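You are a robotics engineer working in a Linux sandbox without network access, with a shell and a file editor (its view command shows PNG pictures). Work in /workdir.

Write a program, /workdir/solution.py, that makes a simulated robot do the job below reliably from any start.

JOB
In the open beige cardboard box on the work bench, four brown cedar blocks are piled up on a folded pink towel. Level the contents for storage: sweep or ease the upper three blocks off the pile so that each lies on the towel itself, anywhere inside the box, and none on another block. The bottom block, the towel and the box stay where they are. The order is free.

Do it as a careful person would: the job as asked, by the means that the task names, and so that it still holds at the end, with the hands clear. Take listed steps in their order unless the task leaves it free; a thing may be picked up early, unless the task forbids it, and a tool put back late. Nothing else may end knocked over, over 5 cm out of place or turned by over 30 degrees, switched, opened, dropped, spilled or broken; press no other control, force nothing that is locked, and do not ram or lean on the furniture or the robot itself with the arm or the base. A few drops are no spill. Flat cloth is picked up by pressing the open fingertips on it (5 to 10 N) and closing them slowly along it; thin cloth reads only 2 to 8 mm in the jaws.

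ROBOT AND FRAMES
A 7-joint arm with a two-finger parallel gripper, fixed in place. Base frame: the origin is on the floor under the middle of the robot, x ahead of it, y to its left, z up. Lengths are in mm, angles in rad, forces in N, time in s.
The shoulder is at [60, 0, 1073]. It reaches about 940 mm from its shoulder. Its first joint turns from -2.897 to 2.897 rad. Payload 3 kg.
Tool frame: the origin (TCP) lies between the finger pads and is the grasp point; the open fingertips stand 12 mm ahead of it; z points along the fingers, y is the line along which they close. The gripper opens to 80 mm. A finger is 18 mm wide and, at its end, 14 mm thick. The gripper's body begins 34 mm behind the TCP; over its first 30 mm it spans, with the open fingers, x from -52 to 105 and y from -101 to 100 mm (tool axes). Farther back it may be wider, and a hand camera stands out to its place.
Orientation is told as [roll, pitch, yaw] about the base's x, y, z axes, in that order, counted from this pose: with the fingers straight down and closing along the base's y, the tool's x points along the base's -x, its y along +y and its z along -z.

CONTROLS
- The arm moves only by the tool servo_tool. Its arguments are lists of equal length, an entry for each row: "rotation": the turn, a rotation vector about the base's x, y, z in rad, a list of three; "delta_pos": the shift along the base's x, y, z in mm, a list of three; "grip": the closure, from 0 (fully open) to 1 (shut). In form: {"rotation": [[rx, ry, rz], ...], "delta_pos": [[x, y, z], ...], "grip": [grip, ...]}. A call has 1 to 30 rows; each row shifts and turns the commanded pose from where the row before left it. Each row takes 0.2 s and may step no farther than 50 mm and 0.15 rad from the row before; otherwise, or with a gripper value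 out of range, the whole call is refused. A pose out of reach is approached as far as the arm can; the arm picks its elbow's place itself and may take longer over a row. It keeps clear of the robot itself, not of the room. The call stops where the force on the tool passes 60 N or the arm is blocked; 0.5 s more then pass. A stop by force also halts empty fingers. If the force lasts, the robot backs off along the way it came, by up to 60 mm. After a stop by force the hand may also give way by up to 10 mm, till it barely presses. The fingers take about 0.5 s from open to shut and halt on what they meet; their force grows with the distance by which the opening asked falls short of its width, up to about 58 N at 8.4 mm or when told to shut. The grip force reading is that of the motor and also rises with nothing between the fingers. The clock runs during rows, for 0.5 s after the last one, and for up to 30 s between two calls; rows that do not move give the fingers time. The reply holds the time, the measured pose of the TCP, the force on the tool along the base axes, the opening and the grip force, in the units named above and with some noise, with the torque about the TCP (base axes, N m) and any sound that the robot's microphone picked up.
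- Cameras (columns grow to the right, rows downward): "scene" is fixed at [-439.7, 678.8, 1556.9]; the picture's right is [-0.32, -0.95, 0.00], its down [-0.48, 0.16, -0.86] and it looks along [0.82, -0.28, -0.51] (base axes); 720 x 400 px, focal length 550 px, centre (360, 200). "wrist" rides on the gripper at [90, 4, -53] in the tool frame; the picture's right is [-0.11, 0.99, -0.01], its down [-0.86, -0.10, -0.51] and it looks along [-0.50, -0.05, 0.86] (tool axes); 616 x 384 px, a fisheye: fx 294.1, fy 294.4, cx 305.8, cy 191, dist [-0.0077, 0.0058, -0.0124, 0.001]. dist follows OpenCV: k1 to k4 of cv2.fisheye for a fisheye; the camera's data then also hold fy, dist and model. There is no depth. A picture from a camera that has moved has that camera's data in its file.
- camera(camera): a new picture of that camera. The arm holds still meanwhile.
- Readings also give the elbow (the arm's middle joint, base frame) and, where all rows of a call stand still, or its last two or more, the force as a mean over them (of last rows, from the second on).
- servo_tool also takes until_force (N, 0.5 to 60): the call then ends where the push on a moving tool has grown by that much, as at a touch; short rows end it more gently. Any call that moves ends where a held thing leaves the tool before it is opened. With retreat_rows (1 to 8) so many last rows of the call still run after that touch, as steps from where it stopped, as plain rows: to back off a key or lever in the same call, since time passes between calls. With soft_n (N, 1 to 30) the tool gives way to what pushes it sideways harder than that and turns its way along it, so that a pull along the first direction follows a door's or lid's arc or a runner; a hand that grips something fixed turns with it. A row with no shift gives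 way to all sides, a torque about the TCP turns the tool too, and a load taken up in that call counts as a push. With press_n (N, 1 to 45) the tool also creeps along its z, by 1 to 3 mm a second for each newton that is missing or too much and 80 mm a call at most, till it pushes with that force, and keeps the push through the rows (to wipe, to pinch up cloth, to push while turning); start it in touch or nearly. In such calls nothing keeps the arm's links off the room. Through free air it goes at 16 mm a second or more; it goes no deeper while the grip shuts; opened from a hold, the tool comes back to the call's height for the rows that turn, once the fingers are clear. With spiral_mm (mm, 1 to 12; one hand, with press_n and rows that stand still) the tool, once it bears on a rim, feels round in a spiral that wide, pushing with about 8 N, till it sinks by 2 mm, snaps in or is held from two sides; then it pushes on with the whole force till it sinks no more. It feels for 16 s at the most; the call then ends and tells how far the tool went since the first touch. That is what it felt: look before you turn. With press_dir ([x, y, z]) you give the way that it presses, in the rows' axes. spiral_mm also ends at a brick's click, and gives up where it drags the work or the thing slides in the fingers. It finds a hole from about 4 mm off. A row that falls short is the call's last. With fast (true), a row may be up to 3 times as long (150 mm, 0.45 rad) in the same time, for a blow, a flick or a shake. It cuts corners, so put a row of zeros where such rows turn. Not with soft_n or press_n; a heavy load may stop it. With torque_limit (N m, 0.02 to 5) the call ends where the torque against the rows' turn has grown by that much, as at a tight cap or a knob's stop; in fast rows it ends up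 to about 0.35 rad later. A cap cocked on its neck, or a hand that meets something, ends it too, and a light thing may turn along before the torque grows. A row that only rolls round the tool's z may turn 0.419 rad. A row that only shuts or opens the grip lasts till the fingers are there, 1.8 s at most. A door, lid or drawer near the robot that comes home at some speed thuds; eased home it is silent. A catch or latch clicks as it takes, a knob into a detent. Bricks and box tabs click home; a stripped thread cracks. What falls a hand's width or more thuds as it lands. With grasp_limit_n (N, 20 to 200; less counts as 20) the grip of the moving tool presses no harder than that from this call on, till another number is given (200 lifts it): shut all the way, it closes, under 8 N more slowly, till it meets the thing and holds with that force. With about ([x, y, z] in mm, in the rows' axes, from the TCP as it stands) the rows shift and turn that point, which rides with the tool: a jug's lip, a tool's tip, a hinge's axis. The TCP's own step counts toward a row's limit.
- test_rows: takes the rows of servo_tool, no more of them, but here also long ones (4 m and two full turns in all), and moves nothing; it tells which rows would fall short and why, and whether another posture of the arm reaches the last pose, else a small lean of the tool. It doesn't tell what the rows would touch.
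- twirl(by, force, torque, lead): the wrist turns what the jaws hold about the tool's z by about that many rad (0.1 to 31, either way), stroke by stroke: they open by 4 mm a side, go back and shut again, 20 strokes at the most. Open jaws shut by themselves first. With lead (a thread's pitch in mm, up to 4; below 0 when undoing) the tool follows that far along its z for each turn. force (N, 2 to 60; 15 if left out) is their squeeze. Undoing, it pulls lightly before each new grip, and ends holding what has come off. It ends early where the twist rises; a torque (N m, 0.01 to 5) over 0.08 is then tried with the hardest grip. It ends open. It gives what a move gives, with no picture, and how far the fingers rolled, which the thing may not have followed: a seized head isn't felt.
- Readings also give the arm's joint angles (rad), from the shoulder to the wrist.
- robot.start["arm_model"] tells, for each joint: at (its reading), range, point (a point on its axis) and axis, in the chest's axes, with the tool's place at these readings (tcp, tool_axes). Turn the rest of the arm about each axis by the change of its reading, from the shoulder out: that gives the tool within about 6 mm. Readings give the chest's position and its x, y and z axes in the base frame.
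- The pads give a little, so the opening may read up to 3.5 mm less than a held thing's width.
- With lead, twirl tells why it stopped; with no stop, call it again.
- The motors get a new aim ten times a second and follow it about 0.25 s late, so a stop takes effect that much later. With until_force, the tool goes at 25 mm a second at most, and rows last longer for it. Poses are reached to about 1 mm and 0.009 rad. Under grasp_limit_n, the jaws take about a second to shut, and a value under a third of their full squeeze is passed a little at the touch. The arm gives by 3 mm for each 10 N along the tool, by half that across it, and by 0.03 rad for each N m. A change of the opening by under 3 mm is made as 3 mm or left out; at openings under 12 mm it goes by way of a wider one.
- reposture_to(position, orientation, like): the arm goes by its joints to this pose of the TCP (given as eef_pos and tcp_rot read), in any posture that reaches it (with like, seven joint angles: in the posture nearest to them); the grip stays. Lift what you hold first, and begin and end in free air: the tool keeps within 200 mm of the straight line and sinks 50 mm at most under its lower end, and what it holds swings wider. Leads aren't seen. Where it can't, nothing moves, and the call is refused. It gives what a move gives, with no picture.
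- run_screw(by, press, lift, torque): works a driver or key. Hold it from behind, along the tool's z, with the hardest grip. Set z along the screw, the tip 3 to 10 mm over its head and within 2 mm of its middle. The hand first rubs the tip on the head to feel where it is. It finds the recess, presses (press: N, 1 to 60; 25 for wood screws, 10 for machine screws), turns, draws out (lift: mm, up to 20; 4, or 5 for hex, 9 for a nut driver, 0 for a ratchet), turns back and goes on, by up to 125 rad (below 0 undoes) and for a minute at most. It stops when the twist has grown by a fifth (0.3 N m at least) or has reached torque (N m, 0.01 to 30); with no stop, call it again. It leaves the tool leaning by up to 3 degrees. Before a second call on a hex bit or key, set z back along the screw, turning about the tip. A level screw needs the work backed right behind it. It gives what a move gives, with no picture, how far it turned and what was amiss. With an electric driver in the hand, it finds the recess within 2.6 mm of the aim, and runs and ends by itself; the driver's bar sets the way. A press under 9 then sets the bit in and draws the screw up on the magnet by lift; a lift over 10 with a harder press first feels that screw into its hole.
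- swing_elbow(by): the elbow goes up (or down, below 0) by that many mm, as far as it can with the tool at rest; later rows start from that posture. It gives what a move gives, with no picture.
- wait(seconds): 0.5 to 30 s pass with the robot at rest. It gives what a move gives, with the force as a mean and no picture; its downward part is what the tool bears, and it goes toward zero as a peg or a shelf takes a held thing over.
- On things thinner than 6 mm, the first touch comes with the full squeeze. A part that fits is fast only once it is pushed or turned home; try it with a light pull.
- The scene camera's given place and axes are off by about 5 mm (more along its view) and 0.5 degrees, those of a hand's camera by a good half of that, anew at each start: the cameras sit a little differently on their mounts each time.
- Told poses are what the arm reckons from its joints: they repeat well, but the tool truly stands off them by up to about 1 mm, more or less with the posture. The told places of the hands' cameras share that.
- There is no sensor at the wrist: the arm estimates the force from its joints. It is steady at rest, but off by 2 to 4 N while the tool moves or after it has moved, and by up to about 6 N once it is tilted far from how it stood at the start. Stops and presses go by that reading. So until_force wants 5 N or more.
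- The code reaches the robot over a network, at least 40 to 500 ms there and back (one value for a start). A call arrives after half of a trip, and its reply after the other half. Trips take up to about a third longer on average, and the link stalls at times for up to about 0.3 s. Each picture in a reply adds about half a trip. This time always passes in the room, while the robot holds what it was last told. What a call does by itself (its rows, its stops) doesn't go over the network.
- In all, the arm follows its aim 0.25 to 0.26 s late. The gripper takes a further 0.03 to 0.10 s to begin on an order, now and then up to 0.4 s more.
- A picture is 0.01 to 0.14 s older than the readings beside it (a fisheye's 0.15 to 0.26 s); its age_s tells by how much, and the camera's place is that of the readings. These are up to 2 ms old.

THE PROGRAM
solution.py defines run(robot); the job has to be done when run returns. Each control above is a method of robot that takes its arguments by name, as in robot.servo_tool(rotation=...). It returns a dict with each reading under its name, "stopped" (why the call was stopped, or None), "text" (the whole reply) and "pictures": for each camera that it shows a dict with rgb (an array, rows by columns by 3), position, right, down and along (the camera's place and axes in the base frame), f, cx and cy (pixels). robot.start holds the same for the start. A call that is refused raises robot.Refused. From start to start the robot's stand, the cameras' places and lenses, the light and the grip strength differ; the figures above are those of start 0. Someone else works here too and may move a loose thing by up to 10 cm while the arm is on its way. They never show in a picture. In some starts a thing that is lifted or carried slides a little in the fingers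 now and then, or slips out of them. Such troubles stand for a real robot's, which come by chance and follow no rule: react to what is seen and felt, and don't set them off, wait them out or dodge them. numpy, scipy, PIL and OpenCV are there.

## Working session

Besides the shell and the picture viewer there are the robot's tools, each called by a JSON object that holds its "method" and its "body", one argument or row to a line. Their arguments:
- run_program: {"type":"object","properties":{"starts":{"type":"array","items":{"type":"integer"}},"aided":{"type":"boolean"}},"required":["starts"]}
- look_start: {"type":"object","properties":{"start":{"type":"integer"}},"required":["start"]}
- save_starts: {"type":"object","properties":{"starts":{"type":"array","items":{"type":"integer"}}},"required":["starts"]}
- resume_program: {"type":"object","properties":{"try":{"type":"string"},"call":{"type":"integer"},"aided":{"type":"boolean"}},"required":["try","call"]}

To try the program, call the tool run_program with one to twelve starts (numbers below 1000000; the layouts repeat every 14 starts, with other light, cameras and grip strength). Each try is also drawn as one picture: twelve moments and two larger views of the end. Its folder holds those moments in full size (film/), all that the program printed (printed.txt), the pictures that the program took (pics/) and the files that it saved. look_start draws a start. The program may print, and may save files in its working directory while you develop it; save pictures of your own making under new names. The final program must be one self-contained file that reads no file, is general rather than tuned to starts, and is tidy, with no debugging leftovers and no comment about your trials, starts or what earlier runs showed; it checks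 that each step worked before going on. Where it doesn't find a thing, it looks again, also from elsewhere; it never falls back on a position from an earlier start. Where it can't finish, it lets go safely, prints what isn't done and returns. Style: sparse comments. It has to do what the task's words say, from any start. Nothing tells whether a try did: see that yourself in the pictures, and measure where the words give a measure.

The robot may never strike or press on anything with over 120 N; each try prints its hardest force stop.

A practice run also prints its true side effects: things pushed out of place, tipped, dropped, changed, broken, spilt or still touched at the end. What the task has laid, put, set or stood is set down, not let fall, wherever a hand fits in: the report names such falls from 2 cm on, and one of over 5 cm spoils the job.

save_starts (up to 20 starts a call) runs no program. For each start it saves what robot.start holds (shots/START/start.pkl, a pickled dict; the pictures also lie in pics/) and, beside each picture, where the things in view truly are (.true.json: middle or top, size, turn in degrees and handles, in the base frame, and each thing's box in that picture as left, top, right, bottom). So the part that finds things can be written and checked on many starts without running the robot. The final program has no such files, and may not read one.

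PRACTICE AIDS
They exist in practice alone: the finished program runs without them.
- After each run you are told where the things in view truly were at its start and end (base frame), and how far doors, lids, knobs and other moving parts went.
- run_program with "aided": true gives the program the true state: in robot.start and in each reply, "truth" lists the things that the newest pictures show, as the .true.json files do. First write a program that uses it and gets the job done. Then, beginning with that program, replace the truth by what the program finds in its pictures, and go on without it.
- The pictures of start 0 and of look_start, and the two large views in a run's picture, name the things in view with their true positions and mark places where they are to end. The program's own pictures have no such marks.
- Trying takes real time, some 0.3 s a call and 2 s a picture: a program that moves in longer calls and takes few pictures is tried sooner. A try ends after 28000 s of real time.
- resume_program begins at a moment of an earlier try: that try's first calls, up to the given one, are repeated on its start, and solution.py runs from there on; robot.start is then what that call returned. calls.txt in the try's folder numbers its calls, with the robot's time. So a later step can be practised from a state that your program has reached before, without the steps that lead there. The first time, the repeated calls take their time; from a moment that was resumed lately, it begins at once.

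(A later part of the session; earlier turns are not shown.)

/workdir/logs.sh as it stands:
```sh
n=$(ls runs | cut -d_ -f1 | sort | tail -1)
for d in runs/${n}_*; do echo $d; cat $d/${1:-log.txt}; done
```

{"method": "run_program", "body": {
  "starts": [4,9,10,11,2,5,46,7],
  "aided": true
}}

```text
start 4: the program ran to its end; ended at 111 s after 116 calls; force stops 0; side effects: none; picture: runs/009_start4/film.png
truly, at the start (base frame, mm): cedar block middle [453.0, 435.0, 1018.0], turned -87.0 degrees; folded hand towel middle [453.0, 435.0, 916.0]; cedar block middle [453.0, 435.0, 996.0], turned -87.0 degrees; cedar block middle [453.0, 435.0, 975.0], turned -87.0 degrees; cedar block middle [453.0, 435.0, 953.0], turned -87.0 degrees; keepsake box middle [453.0, 435.0, 945.0], turned -87.0 degrees
truly, at the end (base frame, mm): cedar block middle [543.0, 500.0, 953.0], turned -75.0 degrees; folded hand towel middle [453.0, 435.0, 916.0]; cedar block middle [546.0, 390.0, 955.0], turned -96.0 degrees; cedar block middle [418.0, 433.0, 955.0], turned -87.0 degrees; cedar block middle [454.0, 435.0, 955.0], turned -87.0 degrees; keepsake box middle [453.0, 435.0, 945.0], turned -87.0 degrees; spare bobbin middle [332.0, 640.0, 892.0], turned 12.0 degrees; spare bobbin middle [451.0, 665.0, 892.0], turned -51.0 degrees; thread spool middle [401.0, 716.0, 915.0], turned 33.0 degrees; handkerchief middle [209.0, 643.0, 886.0], its own corners [[123.0, 568.0, 886.0], [284.0, 557.0, 886.0], [295.0, 718.0, 886.0], [134.0, 729.0, 886.0]], 100% lying open; food tin middle [478.0, 770.0, 933.0], turned 121.0 degrees; sewing machine needle bar middle [636.0, 758.0, 1057.0], slid to 0.0 (shut 0.0, open 26.0); thread spool middle [389.0, 812.0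, 915.0], turned 47.0 degrees; thread spool middle [300.0, 808.0, 915.0], turned 27.0 degrees; sewing machine presser bar middle [639.0, 782.0, 1011.0], slid to 12.9 (shut 0.0, open 13.0); sewing machine presser foot middle [638.0, 772.0, 968.0], slid to -0.0 (shut 0.0, open 5.0)
truly, parts that move: sewing machine start key slides from 0 (shut) to 2 (open) mm: -0 at the start, -0 to -0 on the way, -0 at the end; presser foot lever turns from 0 (shut) to 50 (open) degrees: 48 at the start, 48 to 48 on the way, 48 at the end; sewing machine needle bar slides from 0 (shut) to 26 (open) mm: 0 at the start, 0 to 0 on the way, 0 at the end; sewing machine presser bar slides from 0 (shut) to 13 (open) mm: 12.9 at the start, 12.9 to 12.9 on the way, 12.9 at the end; sewing machine presser foot slides from 0 (shut) to 5 (open) mm: -0 at the start, -0 to -0 on the way, -0 at the end; bobbin winder start key slides from 0 (shut) to 2 (open) mm: -0 at the start, -0 to -0 on the way, -0 at the end

start 9: the program ran to its end; ended at 160 s after 116 calls; force stops 0; side effects: none; picture: runs/009_start9/film.png
truly, at the start (base frame, mm): cedar block middle [569.0, 476.0, 842.0], turned -93.0 degrees; folded hand towel middle [569.0, 476.0, 756.0]; cedar block middle [569.0, 476.0, 825.0], turned -93.0 degrees; cedar block middle [569.0, 476.0, 807.0], turned -93.0 degrees; cedar block middle [569.0, 476.0, 789.0], turned -93.0 degrees; keepsake box middle [569.0, 476.0, 781.0], turned -93.0 degrees; succulent middle [243.0, 494.0, 777.0], turned 74.0 degrees; handkerchief middle [353.0, 687.0, 728.0], its own corners [[274.0, 623.0, 728.0], [417.0, 607.0, 728.0], [433.0, 750.0, 728.0], [290.0, 766.0, 728.0]], 100% lying open; spare bobbin middle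 [517.0, 709.0, 733.0], turned 33.0 degrees
truly, at the end (base frame, mm): cedar block middle [653.0, 531.0, 787.0], turned -84.0 degrees; folded hand towel middle [569.0, 476.0, 755.0]; cedar block middle [642.0, 420.0, 789.0], turned -109.0 degrees; cedar block middle [526.0, 478.0, 790.0], turned -93.0 degrees; cedar block middle [568.0, 476.0, 790.0], turned -93.0 degrees; keepsake box middle [569.0, 476.0, 781.0], turned -93.0 degrees; spare bobbin middle [517.0, 709.0, 733.0], turned 33.0 degrees; spare bobbin middle [574.0, 710.0, 733.0], turned 4.0 degrees; succulent middle [243.0, 494.0, 777.0], turned 74.0 degrees; handkerchief middle [353.0, 687.0, 728.0], its own corners [[274.0, 623.0, 728.0], [417.0, 607.0, 728.0], [433.0, 750.0, 728.0], [290.0, 766.0, 728.0]], 100% lying open; sewing machine start key middle [731.0, 754.0, 899.0], slid to -0.0 (shut 0.0, open 2.0); thread spool middle [603.0, 769.0, 752.0], turned 16.0 degrees; presser foot lever middle [692.0, 788.0, 907.0], turned to 48.0 degrees (shut 0.0, open 50.0); sewing machine needle bar middle [738.0, 772.0, 881.0], slid to 0.0 (shut 0.0, open 23.0); thread spool middle [516.0, 822.0, 752.0], turned 35.0 degrees; sewing machine presser bar middle [742.0, 794.0, 840.0], slid to 11.5 (shut 0.0, open 12.0)
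truly, parts that move: sewing machine start key slides from 0 (shut) to 2 (open) mm: -0 at the start, -0 to -0 on the way, -0 at the end; presser foot lever turns from 0 (shut) to 50 (open) degrees: 48 at the start, 48 to 48 on the way, 48 at the end; sewing machine needle bar slides from 0 (shut) to 23 (open) mm: 0 at the start, 0 to 0 on the way, 0 at the end; sewing machine presser bar slides from 0 (shut) to 12 (open) mm: 11.5 at the start, 11.5 to 11.5 on the way, 11.5 at the end; sewing machine presser foot slides from 0 (shut) to 5 (open) mm: -0 at the start, -0 to -0 on the way, -0 at the end

start 10: the program ran to its end; ended at 116 s after 116 calls; force stops 0; side effects: none; picture: runs/009_start10/film.png
truly, at the start (base frame, mm): cedar block middle [432.0, 537.0, 788.0], turned -80.0 degrees; folded hand towel middle [432.0, 537.0, 711.0]; cedar block middle [432.0, 537.0, 773.0], turned -80.0 degrees; cedar block middle [432.0, 537.0, 758.0], turned -80.0 degrees; cedar block middle [432.0, 537.0, 743.0], turned -80.0 degrees; keepsake box middle [432.0, 537.0, 736.0], turned -80.0 degrees; spare bobbin middle [358.0, 678.0, 690.0], turned 25.0 degrees; handkerchief middle [193.0, 684.0, 685.0], its own corners [[130.0, 608.0, 685.0], [269.0, 621.0, 685.0], [256.0, 761.0, 685.0], [116.0, 747.0, 685.0]], 100% lying open; spare bobbin middle [325.0, 737.0, 690.0], turned -62.0 degrees
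truly, at the end (base frame, mm): cedar block middle [490.0, 590.0, 744.0], turned -79.0 degrees; folded hand towel middle [432.0, 537.0, 711.0]; cedar block middle [504.0, 499.0, 744.0], turned -99.0 degrees; cedar block middle [392.0, 531.0, 744.0], turned -80.0 degrees; cedar block middle [432.0, 537.0, 744.0], turned -80.0 degrees; keepsake box middle [432.0, 537.0, 736.0], turned -80.0 degrees; spare bobbin middle [358.0, 678.0, 690.0], turned 25.0 degrees; spare bobbin middle [325.0, 737.0, 690.0], turned -62.0 degrees; handkerchief middle [193.0, 684.0, 685.0], its own corners [[130.0, 608.0, 685.0], [269.0, 621.0, 685.0], [256.0, 761.0, 685.0], [116.0, 747.0, 685.0]], 100% lying open; thread spool middle [423.0, 790.0, 707.0], turned 27.0 degrees; sewing machine start key middle [539.0, 824.0, 851.0], slid to -0.0 (shut 0.0, open 2.0); presser foot lever middle [495.0, 849.0, 858.0], turned to 48.0 degrees (shut 0.0, open 50.0); thread spool middle [233.0, 780.0, 707.0], turned 1.0 degrees; thread spool middle [330.0, 821.0, 707.0], turned 48.0 degrees; sewing machine needle bar middle [542.0, 843.0, 834.0], slid to 0.0 (shut 0.0, open 22.0); sewing machine presser bar middle [541.0, 865.0, 793.0], slid to 11.2 (shut 0.0, open 12.0)
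truly, parts that move: sewing machine start key slides from 0 (shut) to 2 (open) mm: -0 at the start, -0 to -0 on the way, -0 at the end; presser foot lever turns from 0 (shut) to 50 (open) degrees: 48 at the start, 48 to 48 on the way, 48 at the end; sewing machine needle bar slides from 0 (shut) to 22 (open) mm: 0 at the start, 0 to 0 on the way, 0 at the end; sewing machine presser bar slides from 0 (shut) to 12 (open) mm: 11.2 at the start, 11.2 to 11.2 on the way, 11.2 at the end; sewing machine presser foot slides from 0 (shut) to 5 (open) mm: -0 at the start, -0 to -0 on the way, -0 at the end

start 11: the program ran to its end; ended at 137 s after 116 calls; force stops 0; side effects: none; picture: runs/009_start11/film.png
truly, at the start (base frame, mm): cedar block middle [420.0, 522.0, 973.0], turned -81.0 degrees; folded hand towel middle [420.0, 522.0, 880.0]; cedar block middle [420.0, 522.0, 954.0], turned -81.0 degrees; cedar block middle [420.0, 522.0, 935.0], turned -81.0 degrees; cedar block middle [420.0, 522.0, 916.0], turned -81.0 degrees; keepsake box middle [420.0, 522.0, 908.0], turned -81.0 degrees
truly, at the end (base frame, mm): cedar block middle [484.0, 597.0, 916.0], turned -63.0 degrees; folded hand towel middle [420.0, 522.0, 880.0]; cedar block middle [510.0, 486.0, 917.0], turned -93.0 degrees; cedar block middle [380.0, 516.0, 918.0], turned -80.0 degrees; cedar block middle [419.0, 522.0, 917.0], turned -81.0 degrees; keepsake box middle [420.0, 522.0, 908.0], turned -81.0 degrees; spare bobbin middle [354.0, 739.0, 857.0], turned 12.0 degrees; handkerchief middle [178.0, 714.0, 851.0], its own corners [[104.0, 633.0, 851.0], [259.0, 639.0, 851.0], [252.0, 795.0, 851.0], [97.0, 788.0, 851.0]], 100% lying open; spare bobbin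 middle [282.0, 792.0, 857.0], turned -42.0 degrees; sewing machine start key middle [570.0, 849.0, 1035.0], slid to -0.0 (shut 0.0, open 2.0); presser foot lever middle [522.0, 879.0, 1044.0], turned to 48.0 degrees (shut 0.0, open 50.0); thread spool middle [273.0, 859.0, 879.0], turned 41.0 degrees; sewing machine needle bar middle [574.0, 869.0, 1016.0], slid to 0.0 (shut 0.0, open 25.0); thread spool middle [374.0, 884.0, 879.0], turned 22.0 degrees; thread spool middle [223.0, 882.0, 879.0], turned 42.0 degrees; sewing machine presser bar middle [575.0, 893.0, 972.0], slid to 12.5 (shut 0.0, open 13.0)
truly, parts that move: sewing machine start key slides from 0 (shut) to 2 (open) mm: -0 at the start, -0 to -0 on the way, -0 at the end; presser foot lever turns from 0 (shut) to 50 (open) degrees: 48 at the start, 48 to 48 on the way, 48 at the end; sewing machine needle bar slides from 0 (shut) to 25 (open) mm: 0 at the start, 0 to 0 on the way, 0 at the end; sewing machine presser bar slides from 0 (shut) to 13 (open) mm: 12.5 at the start, 12.5 to 12.5 on the way, 12.5 at the end; sewing machine presser foot slides from 0 (shut) to 5 (open) mm: -0 at the start, -0 to -0 on the way, -0 at the end

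start 2: the program ran to its end; ended at 116 s after 112 calls; force stops 0; side effects: none; picture: runs/009_start2/film.png
truly, at the start (base frame, mm): cedar block middle [382.0, 571.0, 848.0], turned -83.0 degrees; folded hand towel middle [382.0, 571.0, 767.0]; cedar block middle [382.0, 571.0, 832.0], turned -83.0 degrees; cedar block middle [382.0, 571.0, 816.0], turned -83.0 degrees; cedar block middle [382.0, 571.0, 799.0], turned -83.0 degrees; keepsake box middle [382.0, 571.0, 792.0], turned -83.0 degrees; food packet middle [44.0, 553.0, 811.0], turned 107.0 degrees; spare bobbin middle [257.0, 721.0, 745.0], turned 9.0 degrees; handkerchief middle [151.0, 723.0, 740.0], its own corners [[86.0, 646.0, 740.0], [229.0, 659.0, 740.0], [216.0, 801.0, 740.0], [73.0, 788.0, 740.0]], 100% lying open; spare bobbin middle [281.0, 772.0, 745.0], turned 1.0 degrees
truly, at the end (base frame, mm): cedar block middle [455.0, 628.0, 799.0], turned -65.0 degrees; folded hand towel middle [381.0, 571.0, 766.0]; cedar block middle [387.0, 599.0, 796.0], turned -62.0 degrees; cedar block middle [328.0, 570.0, 809.0], turned -90.0 degrees; cedar block middle [354.0, 564.0, 798.0], turned -86.0 degrees; keepsake box middle [382.0, 571.0, 792.0], turned -83.0 degrees; spare bobbin middle [257.0, 721.0, 745.0], turned 9.0 degrees; spare bobbin middle [281.0, 772.0, 745.0], turned 1.0 degrees; handkerchief middle [151.0, 723.0, 740.0], its own corners [[86.0, 646.0, 740.0], [229.0, 659.0, 740.0], [216.0, 801.0, 740.0], [73.0, 788.0, 740.0]], 100% lying open; food packet middle [44.0, 553.0, 811.0], turned 107.0 degrees; sewing machine start key middle [506.0, 865.0, 909.0], slid to -0.0 (shut 0.0, open 2.0); presser foot lever middle [461.0, 890.0, 917.0],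 turned to 48.0 degrees (shut 0.0, open 50.0); thread spool middle [328.0, 878.0, 764.0], turned 47.0 degrees; thread spool middle [273.0, 879.0, 764.0], turned 22.0 degrees; thread spool middle [189.0, 859.0, 764.0], turned -1.0 degrees; sewing machine needle bar middle [509.0, 884.0, 892.0], slid to 0.0 (shut 0.0, open 23.0)
truly, parts that move: sewing machine start key slides from 0 (shut) to 2 (open) mm: -0 at the start, -0 to -0 on the way, -0 at the end; presser foot lever turns from 0 (shut) to 50 (open) degrees: 48 at the start, 48 to 48 on the way, 48 at the end; sewing machine needle bar slides from 0 (shut) to 23 (open) mm: 0 at the start, 0 to 0 on the way, 0 at the end; sewing machine presser bar slides from 0 (shut) to 12 (open) mm: 11.5 at the start, 11.5 to 11.5 on the way, 11.5 at the end; sewing machine presser foot slides from 0 (shut) to 5 (open) mm: -0 at the start, -0 to -0 on the way, -0 at the end

start 5: the program ran to its end; ended at 127 s after 116 calls; force stops 0; side effects: none; picture: runs/009_start5/film.png
truly, at the start (base frame, mm): cedar block middle [405.0, 462.0, 903.0], turned -77.0 degrees; folded hand towel middle [405.0, 462.0, 818.0]; cedar block middle [404.0, 462.0, 886.0], turned -77.0 degrees; cedar block middle [405.0, 462.0, 869.0], turned -78.0 degrees; cedar block middle [405.0, 462.0, 851.0], turned -78.0 degrees; keepsake box middle [405.0, 462.0, 843.0], turned -77.0 degrees; spare bobbin middle [337.0, 640.0, 796.0], turned -38.0 degrees; handkerchief middle [167.0, 644.0, 791.0], its own corners [[97.0, 570.0, 791.0], [241.0, 573.0, 791.0], [238.0, 717.0, 791.0], [94.0, 714.0, 791.0]], 100% lying open; spare bobbin middle [319.0, 712.0, 796.0], turned 46.0 degrees; sewing machine start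 key middle [532.0, 761.0, 961.0], slid to -0.0 (shut 0.0, open 2.0); presser foot lever middle [489.0, 790.0, 969.0], turned to 48.0 degrees (shut 0.0, open 50.0); thread spool middle [232.0, 740.0, 817.0], turned -18.0 degrees; sewing machine needle bar middle [537.0, 779.0, 943.0], slid to 0.0 (shut 0.0, open 23.0); thread spool middle [275.0, 770.0, 817.0], turned -58.0 degrees; thread spool middle [352.0, 803.0, 817.0], turned -36.0 degrees; sewing machine presser bar middle [538.0, 802.0, 902.0], slid to 11.5 (shut 0.0, open 12.0)
truly, at the end (base frame, mm): cedar block middle [458.0, 532.0, 852.0], turned -58.0 degrees; folded hand towel middle [405.0, 462.0, 818.0]; cedar block middle [487.0, 429.0, 852.0], turned -96.0 degrees; cedar block middle [371.0, 456.0, 852.0], turned -77.0 degrees; cedar block middle [404.0, 462.0, 852.0], turned -78.0 degrees; keepsake box middle [405.0, 462.0, 843.0], turned -77.0 degrees; spare bobbin middle [337.0, 640.0, 796.0], turned -38.0 degrees; spare bobbin middle [319.0, 712.0, 796.0], turned 46.0 degrees; handkerchief middle [167.0, 644.0, 791.0], its own corners [[97.0, 570.0, 791.0], [241.0, 573.0, 791.0], [238.0, 717.0, 791.0], [94.0, 714.0, 791.0]], 100% lying open; thread spool middle [232.0, 740.0, 817.0], turned -18.0 degrees; sewing machine start key middle [532.0, 761.0, 961.0], slid to -0.0 (shut 0.0, open 2.0); presser foot lever middle [489.0, 790.0, 969.0], turned to 48.0 degrees (shut 0.0, open 50.0); thread spool middle [275.0, 770.0, 817.0], turned -58.0 degrees; sewing machine needle bar middle [537.0, 779.0, 943.0], slid to 0.0 (shut 0.0, open 23.0); thread spool middle [352.0, 803.0, 817.0], turned -36.0 degrees; sewing machine presser bar middle [538.0, 802.0, 902.0], slid to 11.5 (shut 0.0, open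 12.0)
truly, parts that move: sewing machine start key slides from 0 (shut) to 2 (open) mm: -0 at the start, -0 to -0 on the way, -0 at the end; presser foot lever turns from 0 (shut) to 50 (open) degrees: 48 at the start, 48 to 48 on the way, 48 at the end; sewing machine needle bar slides from 0 (shut) to 23 (open) mm: 0 at the start, 0 to 0 on the way, 0 at the end; sewing machine presser bar slides from 0 (shut) to 12 (open) mm: 11.5 at the start, 11.5 to 11.5 on the way, 11.5 at the end; sewing machine presser foot slides from 0 (shut) to 5 (open) mm: -0 at the start, -0 to -0 on the way, -0 at the end

start 46: the program ran to its end; ended at 120 s after 116 calls; force stops 0; side effects: none; picture: runs/009_start46/film.png
truly, at the start (base frame, mm): cedar block middle [453.0, 435.0, 1018.0], turned -87.0 degrees; folded hand towel middle [453.0, 435.0, 916.0]; cedar block middle [453.0, 435.0, 996.0], turned -87.0 degrees; cedar block middle [453.0, 435.0, 975.0], turned -87.0 degrees; cedar block middle [453.0, 435.0, 953.0], turned -87.0 degrees; keepsake box middle [453.0, 435.0, 945.0], turned -87.0 degrees; spare bobbin middle [332.0, 640.0, 892.0], turned 12.0 degrees; spare bobbin middle [451.0, 665.0, 892.0], turned -51.0 degrees
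truly, at the end (base frame, mm): cedar block middle [540.0, 502.0, 953.0], turned -75.0 degrees; folded hand towel middle [453.0, 435.0, 916.0]; cedar block middle [556.0, 384.0, 953.0], turned -101.0 degrees; cedar block middle [418.0, 434.0, 955.0], turned -88.0 degrees; cedar block middle [454.0, 435.0, 955.0], turned -88.0 degrees; keepsake box middle [453.0, 435.0, 945.0], turned -87.0 degrees; spare bobbin middle [332.0, 640.0, 892.0], turned 12.0 degrees; spare bobbin middle [451.0, 665.0, 892.0], turned -51.0 degrees; thread spool middle [401.0, 716.0, 915.0], turned 33.0 degrees; handkerchief middle [209.0, 643.0, 886.0], its own corners [[123.0, 568.0, 886.0], [284.0, 557.0, 886.0], [295.0, 718.0, 886.0], [134.0, 729.0, 886.0]], 100% lying open; sewing machine start key middle [629.0, 737.0, 1077.0], slid to -0.0 (shut 0.0, open 2.0); food tin middle [478.0, 769.0, 933.0], turned 121.0 degrees; presser foot lever middle [583.0, 774.0, 1086.0], turned to 48.0 degrees (shut 0.0, open 50.0); sewing machine needle bar middle [636.0, 758.0, 1057.0], slid to 0.0 (shut 0.0, open 26.0); thread spool middle [389.0, 812.0, 915.0], turned 47.0 degrees; thread spool middle [300.0, 808.0, 915.0], turned 27.0 degrees
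truly, parts that move: sewing machine start key slides from 0 (shut) to 2 (open) mm: -0 at the start, -0 to -0 on the way, -0 at the end; presser foot lever turns from 0 (shut) to 50 (open) degrees: 48 at the start, 48 to 48 on the way, 48 at the end; sewing machine needle bar slides from 0 (shut) to 26 (open) mm: 0 at the start, 0 to 0 on the way, 0 at the end; sewing machine presser bar slides from 0 (shut) to 13 (open) mm: 12.9 at the start, 12.9 to 12.9 on the way, 12.9 at the end; sewing machine presser foot slides from 0 (shut) to 5 (open) mm: -0 at the start, -0 to -0 on the way, -0 at the end

start 7: the program ran to its end; ended at 117 s after 116 calls; force stops 0; side effects: none; picture: runs/009_start7/film.png
truly, at the start (base frame, mm): cedar block middle [500.0, 445.0, 1012.0], turned -96.0 degrees; folded hand towel middle [500.0, 445.0, 909.0]; cedar block middle [500.0, 445.0, 990.0], turned -96.0 degrees; cedar block middle [500.0, 445.0, 968.0], turned -96.0 degrees; cedar block middle [500.0, 445.0, 946.0], turned -96.0 degrees; food packet middle [151.0, 502.0, 964.0], turned 24.0 degrees; keepsake box middle [500.0, 445.0, 938.0], turned -96.0 degrees; spare bobbin middle [440.0, 655.0, 886.0], turned 12.0 degrees; handkerchief middle [280.0, 672.0, 879.0], its own corners [[192.0, 602.0, 879.0], [351.0, 584.0, 879.0], [369.0, 743.0, 879.0], [210.0, 760.0, 879.0]], 100% lying open; spare bobbin middle [425.0, 733.0, 886.0], turned -37.0 degrees
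truly, at the end (base frame, mm): cedar block middle [592.0, 494.0, 946.0], turned -90.0 degrees; folded hand towel middle [501.0, 445.0, 909.0]; cedar block middle [589.0, 375.0, 945.0], turned -109.0 degrees; cedar block middle [460.0, 446.0, 948.0], turned -96.0 degrees; cedar block middle [500.0, 445.0, 948.0], turned -96.0 degrees; keepsake box middle [500.0, 445.0, 938.0], turned -96.0 degrees; spare bobbin middle [440.0, 655.0, 886.0], turned 12.0 degrees; food packet middle [151.0, 502.0, 964.0], turned 24.0 degrees; thread spool middle [541.0, 725.0, 909.0], turned 7.0 degrees; handkerchief middle [280.0, 672.0, 879.0], its own corners [[192.0, 602.0, 879.0], [351.0, 584.0, 879.0], [369.0, 743.0, 879.0], [210.0, 760.0, 879.0]], 100% lying open; spare bobbin middle [425.0, 733.0, 886.0], turned -37.0 degrees; thread spool middle [379.0, 771.0, 909.0], turned -59.0 degrees; sewing machine start key middle [699.0, 747.0, 1068.0], slid to -0.0 (shut 0.0, open 2.0); sewing machine needle bar middle [707.0, 767.0, 1049.0], slid to 0.0 (shut 0.0, open 26.0); thread spool middle [433.0, 825.0, 909.0], turned 23.0 degrees; sewing machine presser bar middle [711.0, 791.0, 1003.0], slid to 12.8 (shut 0.0, open 13.0)
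truly, parts that move: sewing machine start key slides from 0 (shut) to 2 (open) mm: -0 at the start, -0 to -0 on the way, -0 at the end; presser foot lever turns from 0 (shut) to 50 (open) degrees: 48 at the start, 48 to 48 on the way, 48 at the end; sewing machine needle bar slides from 0 (shut) to 26 (open) mm: 0 at the start, 0 to 0 on the way, 0 at the end; sewing machine presser bar slides from 0 (shut) to 13 (open) mm: 12.8 at the start, 12.8 to 12.8 on the way, 12.8 at the end; sewing machine presser foot slides from 0 (shut) to 5 (open) mm: -0 at the start, -0 to -0 on the way, -0 at the end
```

```bash
cd /workdir; bash logs.sh | grep -v '^s[0-3]' | grep -v '^\[' ; tail -4 runs/009_start4/log.txt
```

```text
runs/009_start10
0 tcp 17.8 10.8 tip51.3 j7 -2.789 | (39,42,16 t88 y1) (1,2,37 t1 y1) (1,1,22 t1 y0) (0,1,7 t1 y0)
1 tcp 17.7 -10.8 tip35.4 j7 -1.84 | (39,43,16 t89 y0) (33,-34,17 t71 y-15) (1,1,23 t1 y0) (1,1,7 t1 y0)
2 tcp -21.5 -1.1 tip20.8 j7 -2.26 | (39,43,16 t89 y0) (38,-40,16 t89 y-17) (-45,1,14 t24 y0) (0,0,8 t0 y0)
tip tcp 46.5 42.7 tip22.9 j7 -2.313 | (66,42,8 t179 y1) (39,-40,16 t89 y-17) (-40,1,8 t1 y0) (0,0,8 t0 y0)
tip tcp 45.4 -42.8 tip23.2 j7 -2.133 | (66,42,8 t179 y1) (64,-50,8 t178 y-19) (-40,1,8 t1 y0) (0,0,8 t0 y0)
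s4 tcp -48.5 -1.9 tip126.3 j7 -1.587 | (66,42,8 t179 y1) (64,-50,8 t178 y-19) (-40,1,8 t1 y0) (0,0,8 t0 y0)
runs/009_start11
0 tcp 20.2 12.5 tip63.4 j7 -2.885 | (45,55,18 t90 y16) (0,0,47 t1 y0) (0,0,28 t1 y0) (0,0,9 t1 y0)
1 tcp 19.5 -12.7 tip44.9 j7 -1.84 | (45,55,18 t90 y16) (47,-39,18 t89 y-13) (0,0,29 t1 y0) (0,0,10 t1 y0)
2 tcp -23.3 0.0 tip26.3 j7 -2.323 | (45,55,18 t90 y16) (47,-42,18 t89 y-12) (-48,-1,18 t30 y0) (-1,0,10 t0 y0)
tip tcp 54.2 58.0 tip26.7 j7 -2.611 | (74,64,9 t175 y18) (47,-42,18 t89 y-12) (-40,0,11 t1 y1) (-1,0,10 t0 y0)
tip tcp 55.8 -43.2 tip26.8 j7 -2.279 | (75,64,9 t175 y18) (82,-49,10 t178 y-12) (-40,0,11 t1 y1) (-1,0,10 t1 y0)
s4 tcp -50.4 -4.7 tip126.1 j7 -1.745 | (75,64,9 t175 y18) (83,-50,10 t178 y-12) (-40,0,11 t1 y1) (-1,0,10 t1 y0)
runs/009_start2
0 tcp 19.4 11.7 tip53.8 j7 -2.69 | (59,40,16 t89 y18) (33,28,17 t77 y11) (-1,0,24 t2 y2) (-1,-1,8 t2 y2)
1 tcp 18.2 -11.2 tip37.4 j7 -1.717 | (59,40,16 t89 y18) (37,29,16 t90 y10) (-1,-1,24 t2 y2) (-1,-1,8 t2 y1)
2 tcp -21.3 -0.1 tip21.4 j7 -2.15 | (52,37,13 t77 y19) (8,27,4 t6 y22) (-50,5,16 t36 y-7) (-23,-4,6 t7 y-2)
tip tcp 59.3 39.2 tip23.7 j7 -2.531 | (80,48,7 t179 y18) (8,27,4 t5 y21) (-54,6,17 t46 y-7) (-29,-4,6 t7 y-3)
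s4 tcp -57.7 6.4 tip118.1 j7 -1.508 | (79,48,7 t178 y18) (8,27,4 t5 y21) (-54,6,17 t46 y-7) (-29,-4,6 t7 y-3)
runs/009_start4
0 tcp 20.0 13.0 tip74.5 j7 -2.997 | (46,50,21 t89 y9) (0,1,56 t1 y1) (0,1,34 t1 y0) (0,1,12 t1 y0)
1 tcp 20.0 -12.6 tip52.1 j7 -1.943 | (46,50,21 t89 y9) (45,-41,21 t88 y-8) (2,-1,35 t1 y-2) (0,0,13 t1 y0)
2 tcp -24.0 0.2 tip29.8 j7 -2.405 | (45,50,21 t89 y9) (45,-41,21 t88 y-9) (-50,-0,22 t45 y0) (-2,0,13 t0 y0)
tip tcp 56.5 52.9 tip28.4 j7 -2.677 | (74,56,22 t122 y10) (45,-41,21 t88 y-9) (-35,-0,14 t2 y0) (1,-0,13 t0 y0)
tip tcp 55.7 -42.9 tip27.3 j7 -2.464 | (75,57,21 t126 y10) (76,-47,23 t135 y-9) (-35,-0,14 t1 y0) (1,-0,14 t0 y0)
s4 tcp -51.9 -0.1 tip120.9 j7 -1.719 | (93,60,12 t174 y12) (91,-50,14 t177 y-9) (-35,-0,14 t1 y0) (1,-0,14 t0 y0)
runs/009_start46
0 tcp 21.3 13.2 tip73.7 j7 -2.918 | (47,52,21 t89 y11) (1,1,56 t1 y1) (0,1,34 t1 y0) (0,0,12 t1 y0)
1 tcp 19.8 -13.7 tip53.2 j7 -1.855 | (47,52,21 t89 y11) (51,-44,21 t89 y-12) (1,-0,35 t1 y0) (0,0,13 t1 y0)
2 tcp -24.5 0.4 tip31.0 j7 -2.325 | (47,52,21 t89 y11) (51,-44,21 t89 y-12) (-50,2,22 t46 y0) (-2,0,13 t0 y0)
tip tcp 57.4 53.6 tip28.0 j7 -2.592 | (73,58,20 t128 y12) (52,-44,21 t89 y-12) (-35,1,14 t2 y-1) (1,-0,14 t0 y-1)
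tip tcp 61.8 -46.7 tip28.2 j7 -2.33 | (90,62,12 t174 y12) (79,-51,23 t127 y-13) (-35,1,14 t2 y-1) (1,-0,14 t1 y-1)
s4 tcp -50.9 -5.2 tip121.6 j7 -1.782 | (90,62,12 t174 y12) (100,-56,12 t172 y-14) (-35,1,14 t2 y-1) (1,-0,14 t1 y-1)
runs/009_start5
0 tcp 20.2 11.8 tip57.2 j7 -3.002 | (41,47,15 t90 y18) (0,1,42 t0 y0) (0,0,25 t0 y-1) (0,0,7 t0 y-1)
1 tcp 18.4 -11.7 tip40.5 j7 -1.972 | (41,47,15 t90 y18) (45,-40,15 t90 y-19) (0,0,25 t1 y-1) (0,0,8 t1 y-1)
2 tcp -22.5 -1.2 tip22.8 j7 -2.459 | (40,47,15 t90 y18) (45,-40,15 t90 y-19) (-47,2,16 t43 y0) (-1,0,8 t0 y-1)
tip tcp 48.5 50.4 tip23.6 j7 -2.798 | (67,56,8 t177 y19) (45,-40,15 t90 y-19) (-34,2,8 t1 y0) (-1,0,8 t1 y-1)
tip tcp 53.0 -43.0 tip22.9 j7 -2.311 | (67,56,8 t177 y19) (72,-51,8 t178 y-19) (-34,2,8 t1 y0) (-1,0,8 t1 y-1)
s4 tcp -55.3 5.3 tip124.5 j7 -1.63 | (67,56,8 t177 y19) (72,-51,8 t178 y-19) (-34,2,8 t1 y0) (-1,0,8 t1 y-1)
runs/009_start7
0 tcp 22.7 13.6 tip74.2 j7 -2.862 | (48,54,21 t88 y4) (1,0,55 t1 y1) (1,0,33 t1 y0) (1,0,12 t1 y0)
1 tcp 21.4 -13.1 tip52.2 j7 -1.813 | (48,54,21 t88 y4) (54,-50,22 t89 y-11) (5,-2,34 t2 y-5) (0,0,12 t2 y0)
2 tcp -27.1 0.4 tip30.7 j7 -2.269 | (47,54,21 t88 y4) (53,-50,22 t89 y-11) (-54,-4,23 t39 y0) (-1,-0,12 t1 y1)
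tip tcp 57.7 56.0 tip32.1 j7 -2.419 | (86,58,11 t176 y6) (54,-50,21 t89 y-11) (-40,-3,13 t2 y1) (0,0,13 t0 y1)
tip tcp 65.1 -51.4 tip31.8 j7 -2.293 | (86,58,12 t176 y6) (95,-59,11 t172 y-13) (-41,-3,13 t2 y0) (0,0,13 t0 y0)
s4 tcp -53.8 4.7 tip124.6 j7 -1.702 | (86,58,11 t175 y6) (96,-60,10 t171 y-13) (-40,-3,13 t2 y0) (0,0,13 t0 y0)
runs/009_start9
short cal 4.51627725123105
0 tcp 20.6 12.5 tip61.0 j7 -2.775 | (51,55,19 t91 y10) (-0,1,46 t0 y0) (0,0,28 t0 y0) (0,0,10 t0 y0)
1 tcp 20.7 -12.4 tip42.1 j7 -1.812 | (51,55,19 t91 y10) (45,-43,19 t89 y-15) (0,0,28 t1 y0) (0,0,11 t1 y0)
2 tcp -23.8 -0.3 tip25.7 j7 -2.238 | (51,55,18 t91 y10) (45,-43,19 t89 y-15) (-49,0,19 t31 y0) (-1,-0,11 t0 y0)
tip tcp 59.0 55.9 tip26.4 j7 -2.464 | (73,59,16 t149 y13) (45,-43,19 t89 y-15) (-43,-0,11 t1 y0) (-1,-0,11 t0 y0)
tip tcp 54.0 -44.8 tip27.0 j7 -2.147 | (81,59,8 t173 y9) (76,-52,10 t177 y-16) (-43,-0,11 t1 y0) (-1,-0,11 t1 y0)
s4 tcp -49.7 -0.6 tip124.5 j7 -1.662 | (81,59,8 t173 y9) (76,-52,10 t177 y-16) (-43,-0,11 t1 y0) (-1,-0,11 t1 y0)
[401.3, 431.9, 1074.0] [-0.005, 0.524, -3.093]
[401.5, 432.3, 1079.1] [-0.005, 0.524, -3.093]
[401.8, 432.2, 1084.0] [-0.005, 0.524, -3.093]
[401.6, 432.1, 1089.3] [-0.005, 0.524, -3.093]
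```

```bash
cd /workdir; python3 - <<'E'
import pickle,numpy as np
from PIL import Image
rows=[]
for s,idx in ((11,(0,6,7)),(2,(1,14,29)),(10,(1,8,24)),(9,(0,9,29))):
    d=pickle.load(open(f'runs/009_start{s}/data.pkl','rb'))
    rows.append(np.hstack([np.asarray(d[i][1]['rgb']) for i in idx]))
print([x[0] for x in d],{k:v for k,v in d[6][1].items() if k!='rgb'},type(d[0][1]['rgb']),d[0][1]['rgb'].dtype)
Image.fromarray(np.vstack(rows)).resize((1540,1280)).save('pics/m.png')
E
```

```text
['high', 'high', 's0', 's0', 's0', 's0', 's0', 'cal', 'cal', 'cal', 's1', 's1', 's1', 's1', 's1', 's2', 's2', 's2', 's2', 's2', 's3', 's3', 's3', 's3', 's3', 's4', 's4', 's4', 's4', 's4'] {'position': array([ 569. ,  476.4, 1003.4]), 'right': array([ 4.810e-02, -9.989e-01, -3.000e-04]), 'down': array([-0.9983, -0.0481,  0.0315]), 'along': array([-0.0314, -0.0011, -0.9995]), 'f': 303.0, 'cx': 300.3, 'cy': 191.2, 'fy': 303.4, 'dist': array([-0.0047,  0.0057, -0.0096, -0.0004]), 'model': 'fisheye', 'age_s': 0.16} <class 'numpy.ndarray'> uint8
```

View /workdir/pics/m.png

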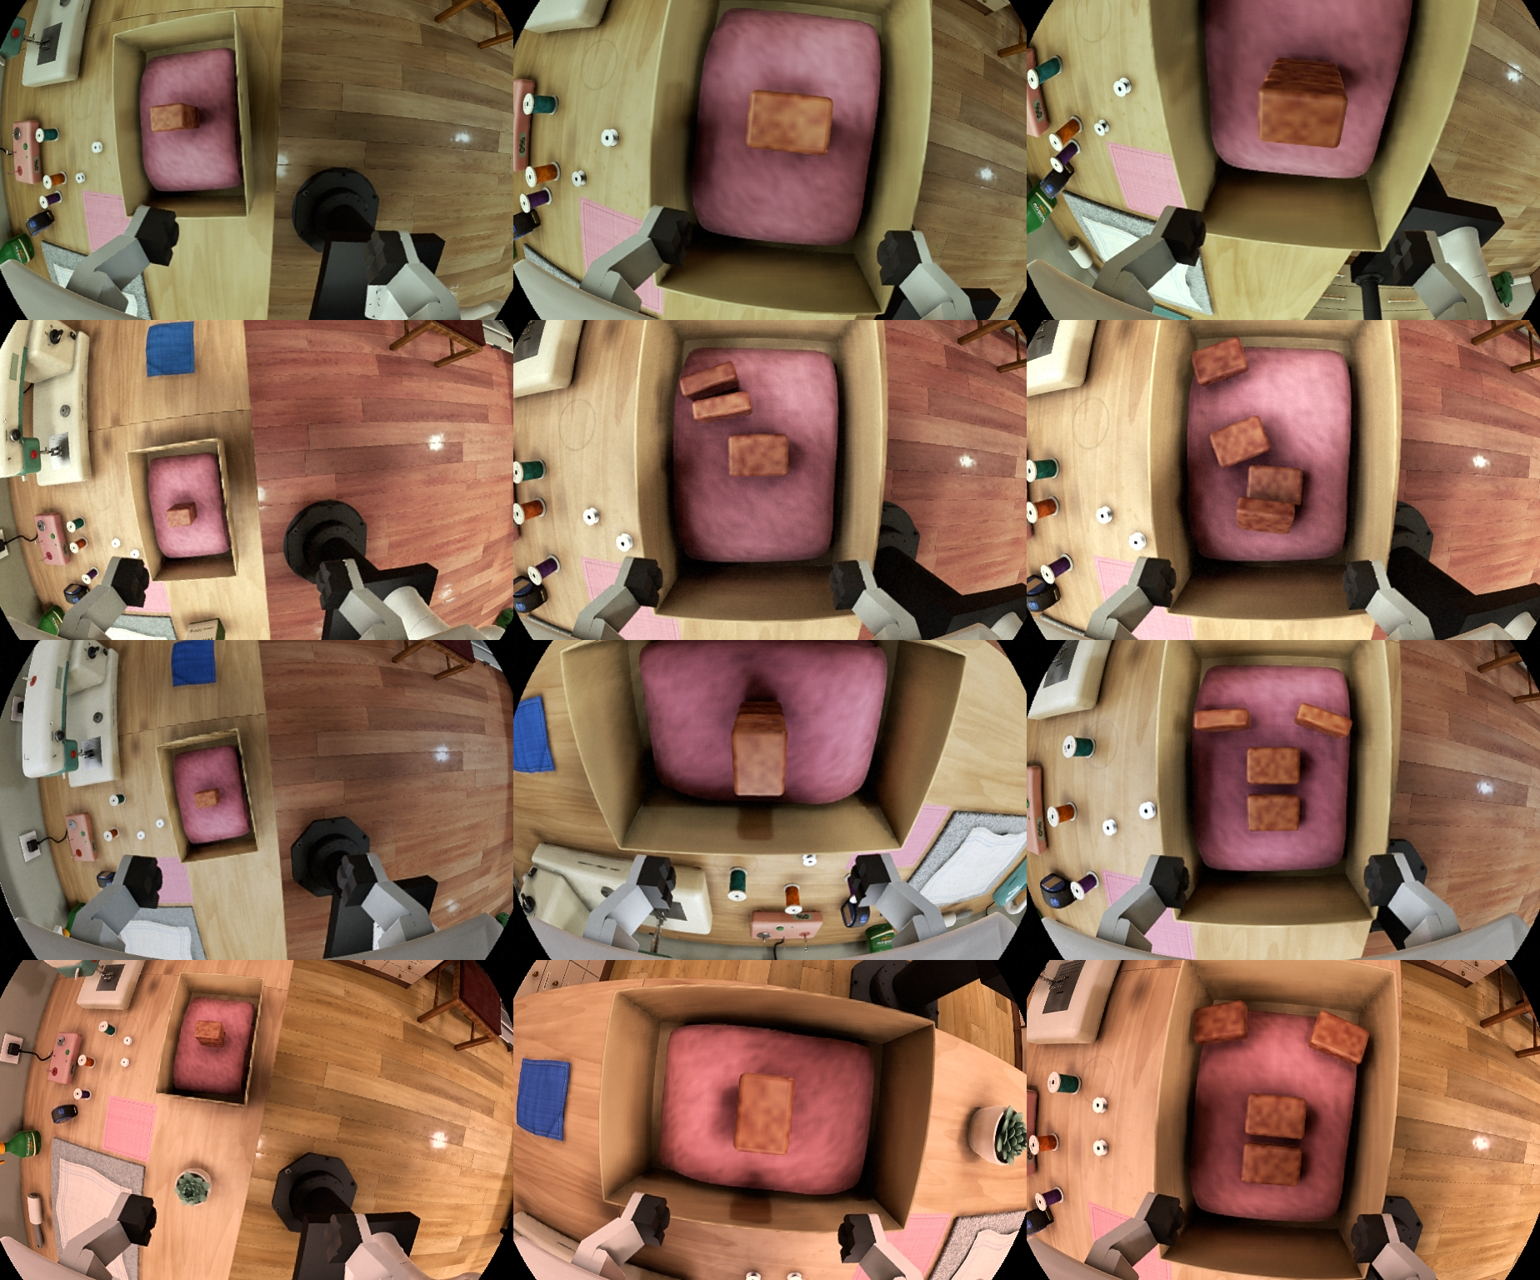

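```bash
cd /workdir; cat > st.py <<'E'
import pickle,numpy as np,cv2,time,sys
from scipy import ndimage as ndi
def project(pic,P):
    q=(P-pic['position'])@np.array([pic['right'],pic['down'],pic['along']]).T
    r=np.hypot(q[...,0],q[...,1])+1e-9; t=np.arctan2(r,q[...,2])
    k=pic['dist']; s=t*(1+t**2*(k[0]+t**2*(k[1]+t**2*(k[2]+t**2*k[3]))))/r
    return (pic['cx']+pic['f']*s*q[...,0]).astype('f4'),(pic['cy']+pic['fy']*s*q[...,1]).astype('f4')
F=300;NU,NV=230,170
def rectify(pic,ax):
    a,b=np.meshgrid(np.arange(-NU-70,NU+71)/F,np.arange(-NV-70,NV+71)/F)
    P=pic['position']+a[...,None]*ax[0]+b[...,None]*ax[1]-[0,0,1]
    im=np.log(pic['rgb'].astype('f4')+12)
    return cv2.remap(im,*project(pic,P),cv2.INTER_CUBIC,borderValue=(0,0,0))
def feats(im):
    im=cv2.GaussianBlur(im,(0,0),0.8)
    g=im.mean(2); hp=g-cv2.GaussianBlur(g,(0,0),2.5)
    hp=hp/np.sqrt(cv2.GaussianBlur(hp*hp,(0,0),2)+0.012**2)
    return np.dstack([hp*0.5,g*2,(im[...,0]-im[...,1])*4,(im[...,2]-im[...,1])*4])
def stereo(pics,ax,zs):
    ims=[rectify(p,ax) for p in pics]; fs=[feats(i) for i in ims]
    ref=fs[0][70:-70,70:-70]; c0=pics[0]['position']; vol=[]
    for z in zs:
        cs=[]
        for p,f in zip(pics[1:],fs[1:]):
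            h=p['position'][2]-z; s=(c0[2]-z)/h; t=ax@(c0-p['position'])*F/h
            M=np.array([[s,0,NU+70+t[0]-s*NU],[0,s,NV+70+t[1]-s*NV]])
            w=cv2.warpAffine(f,M,ref.shape[1::-1],flags=cv2.INTER_LINEAR|cv2.WARP_INVERSE_MAP)
            c=np.minimum(cv2.transform(cv2.absdiff(w,ref),np.ones((1,4))),1.2)
            cs.append(cv2.GaussianBlur(c,(0,0),2.0))
        a,b=np.minimum(cs[0],cs[2]),np.minimum(cs[1],cs[3])
        vol.append(0.35*(a+b)+0.075*sum(cs))
    vol=ndi.gaussian_filter1d(np.array(vol),1.0,axis=0)
    k=np.clip(vol.argmin(0),1,len(zs)-2)
    a,b,c=[np.take_along_axis(vol,(k+d)[None],0)[0] for d in (-1,0,1)]
    z=zs[k]+(zs[1]-zs[0])*np.clip((a-c)/(2*(a+c-2*b)+1e-6),-1,1)
    return z,b,ims[0][70:-70,70:-70]
if __name__=='__main__':
    rows=[]
    for s,tags in ((11,('s0','s3')),(2,('s1','s4')),(10,('s2','s4')),(9,('s3','s4'))):
        d=pickle.load(open(f'runs/009_start{s}/data.pkl','rb'));row=[]
        B=[x for x in d[2][2] if x['name']=='cedar block']; y=np.radians(B[0]['yaw']+90); ax=np.array([[np.cos(y),np.sin(y),0],[-np.sin(y),np.cos(y),0]])
        z0=B[0]['foot_top_z'][1]-4*B[0]['size'][2]
        for tag in tags:
            p=[x[1] for x in d if x[0]==tag]; p=p[-1:]+p[:-1]
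            t=time.time(); z,c,im=stereo(p,ax,z0+np.arange(-30,110,1.5)); print(time.time()-t)
            col=cv2.applyColorMap(np.clip((z-z0+15)*2.5,0,255).astype('u1'),cv2.COLORMAP_TURBO)
            row+=[col,np.dstack([np.clip(c*400,0,255).astype('u1')]*3)]
        rows.append(np.hstack(row))
    cv2.imwrite('pics/m.png',cv2.resize(np.vstack(rows),None,fx=.8,fy=.8,interpolation=cv2.INTER_AREA))
E
python3 st.py
```

```text
1.0344717502593994
0.9929535388946533
0.9809448719024658
1.0693669319152832
0.9930083751678467
0.9727091789245605
1.0662188529968262
1.00209379196167
```

View /workdir/pics/m.png

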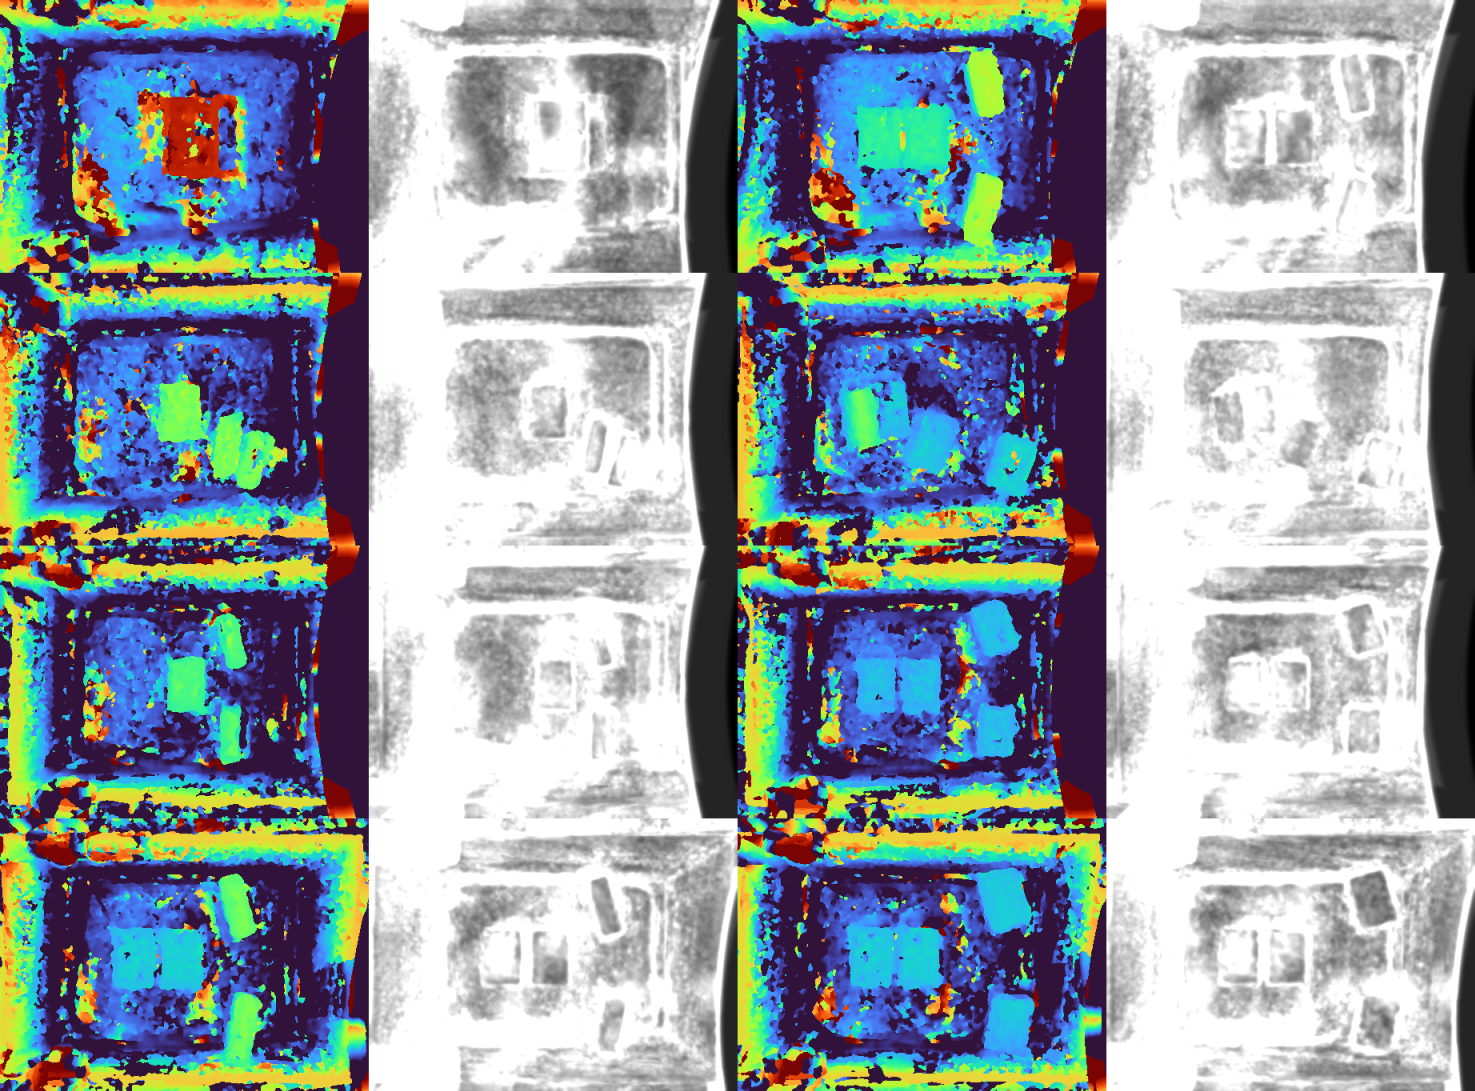

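```bash
cd /workdir; python3 - <<'E'
s=open('st.py').read()
s=s.replace('''    g=im.mean(2); hp=g-cv2.GaussianBlur(g,(0,0),2.5)
    hp=hp/np.sqrt(cv2.GaussianBlur(hp*hp,(0,0),2)+0.012**2)
    return np.dstack([hp*0.5,g*2,(im[...,0]-im[...,1])*4,(im[...,2]-im[...,1])*4])
''','''    g=im.mean(2); hp=g-cv2.GaussianBlur(g,(0,0),3.5)
    hp=hp/np.sqrt(cv2.GaussianBlur(hp*hp,(0,0),2.5)+0.012**2)
    ch=im[...,[0,2]]-im[...,[1]]; ch=ch-np.median(ch[NV:-NV,NU:-NU],(0,1))*0
    return np.dstack([hp*0.5,ch*2.5])
def sgm(vol,p1=0.03,p2=0.5):
    out=np.zeros_like(vol)
    for ax in (1,2):
        v=np.ascontiguousarray(np.moveaxis(vol,ax,0)); o=np.zeros_like(v)
        for order in (range(len(v)),range(len(v)-1,-1,-1)):
            run=np.zeros_like(v[0])
            for i in order:
                best=np.minimum(run,p2)
                best[1:]=np.minimum(best[1:],run[:-1]+p1); best[:-1]=np.minimum(best[:-1],run[1:]+p1)
                run=v[i]+best; run-=run.min(0); o[i]+=run
        out+=np.moveaxis(o,0,ax)
    return out
''').replace("np.ones((1,4))","np.ones((1,3))").replace("(0,0),2.0))","(0,0),1.5))").replace("vol=ndi.gaussian_filter1d(np.array(vol),1.0,axis=0)","vol=sgm(np.array(vol))")
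s=s.replace("row+=[col,np.dstack([np.clip(c*400,0,255).astype('u1')]*3)]","row+=[col,np.clip(np.dstack([im[...,2]-im[...,1]+.6,im[...,0]*0,im[...,0]-im[...,1]])*280,0,255).astype('u1')]")
open('st.py','w').write(s)
E
python3 st.py | head -1
```

```text
1.8653228282928467
```

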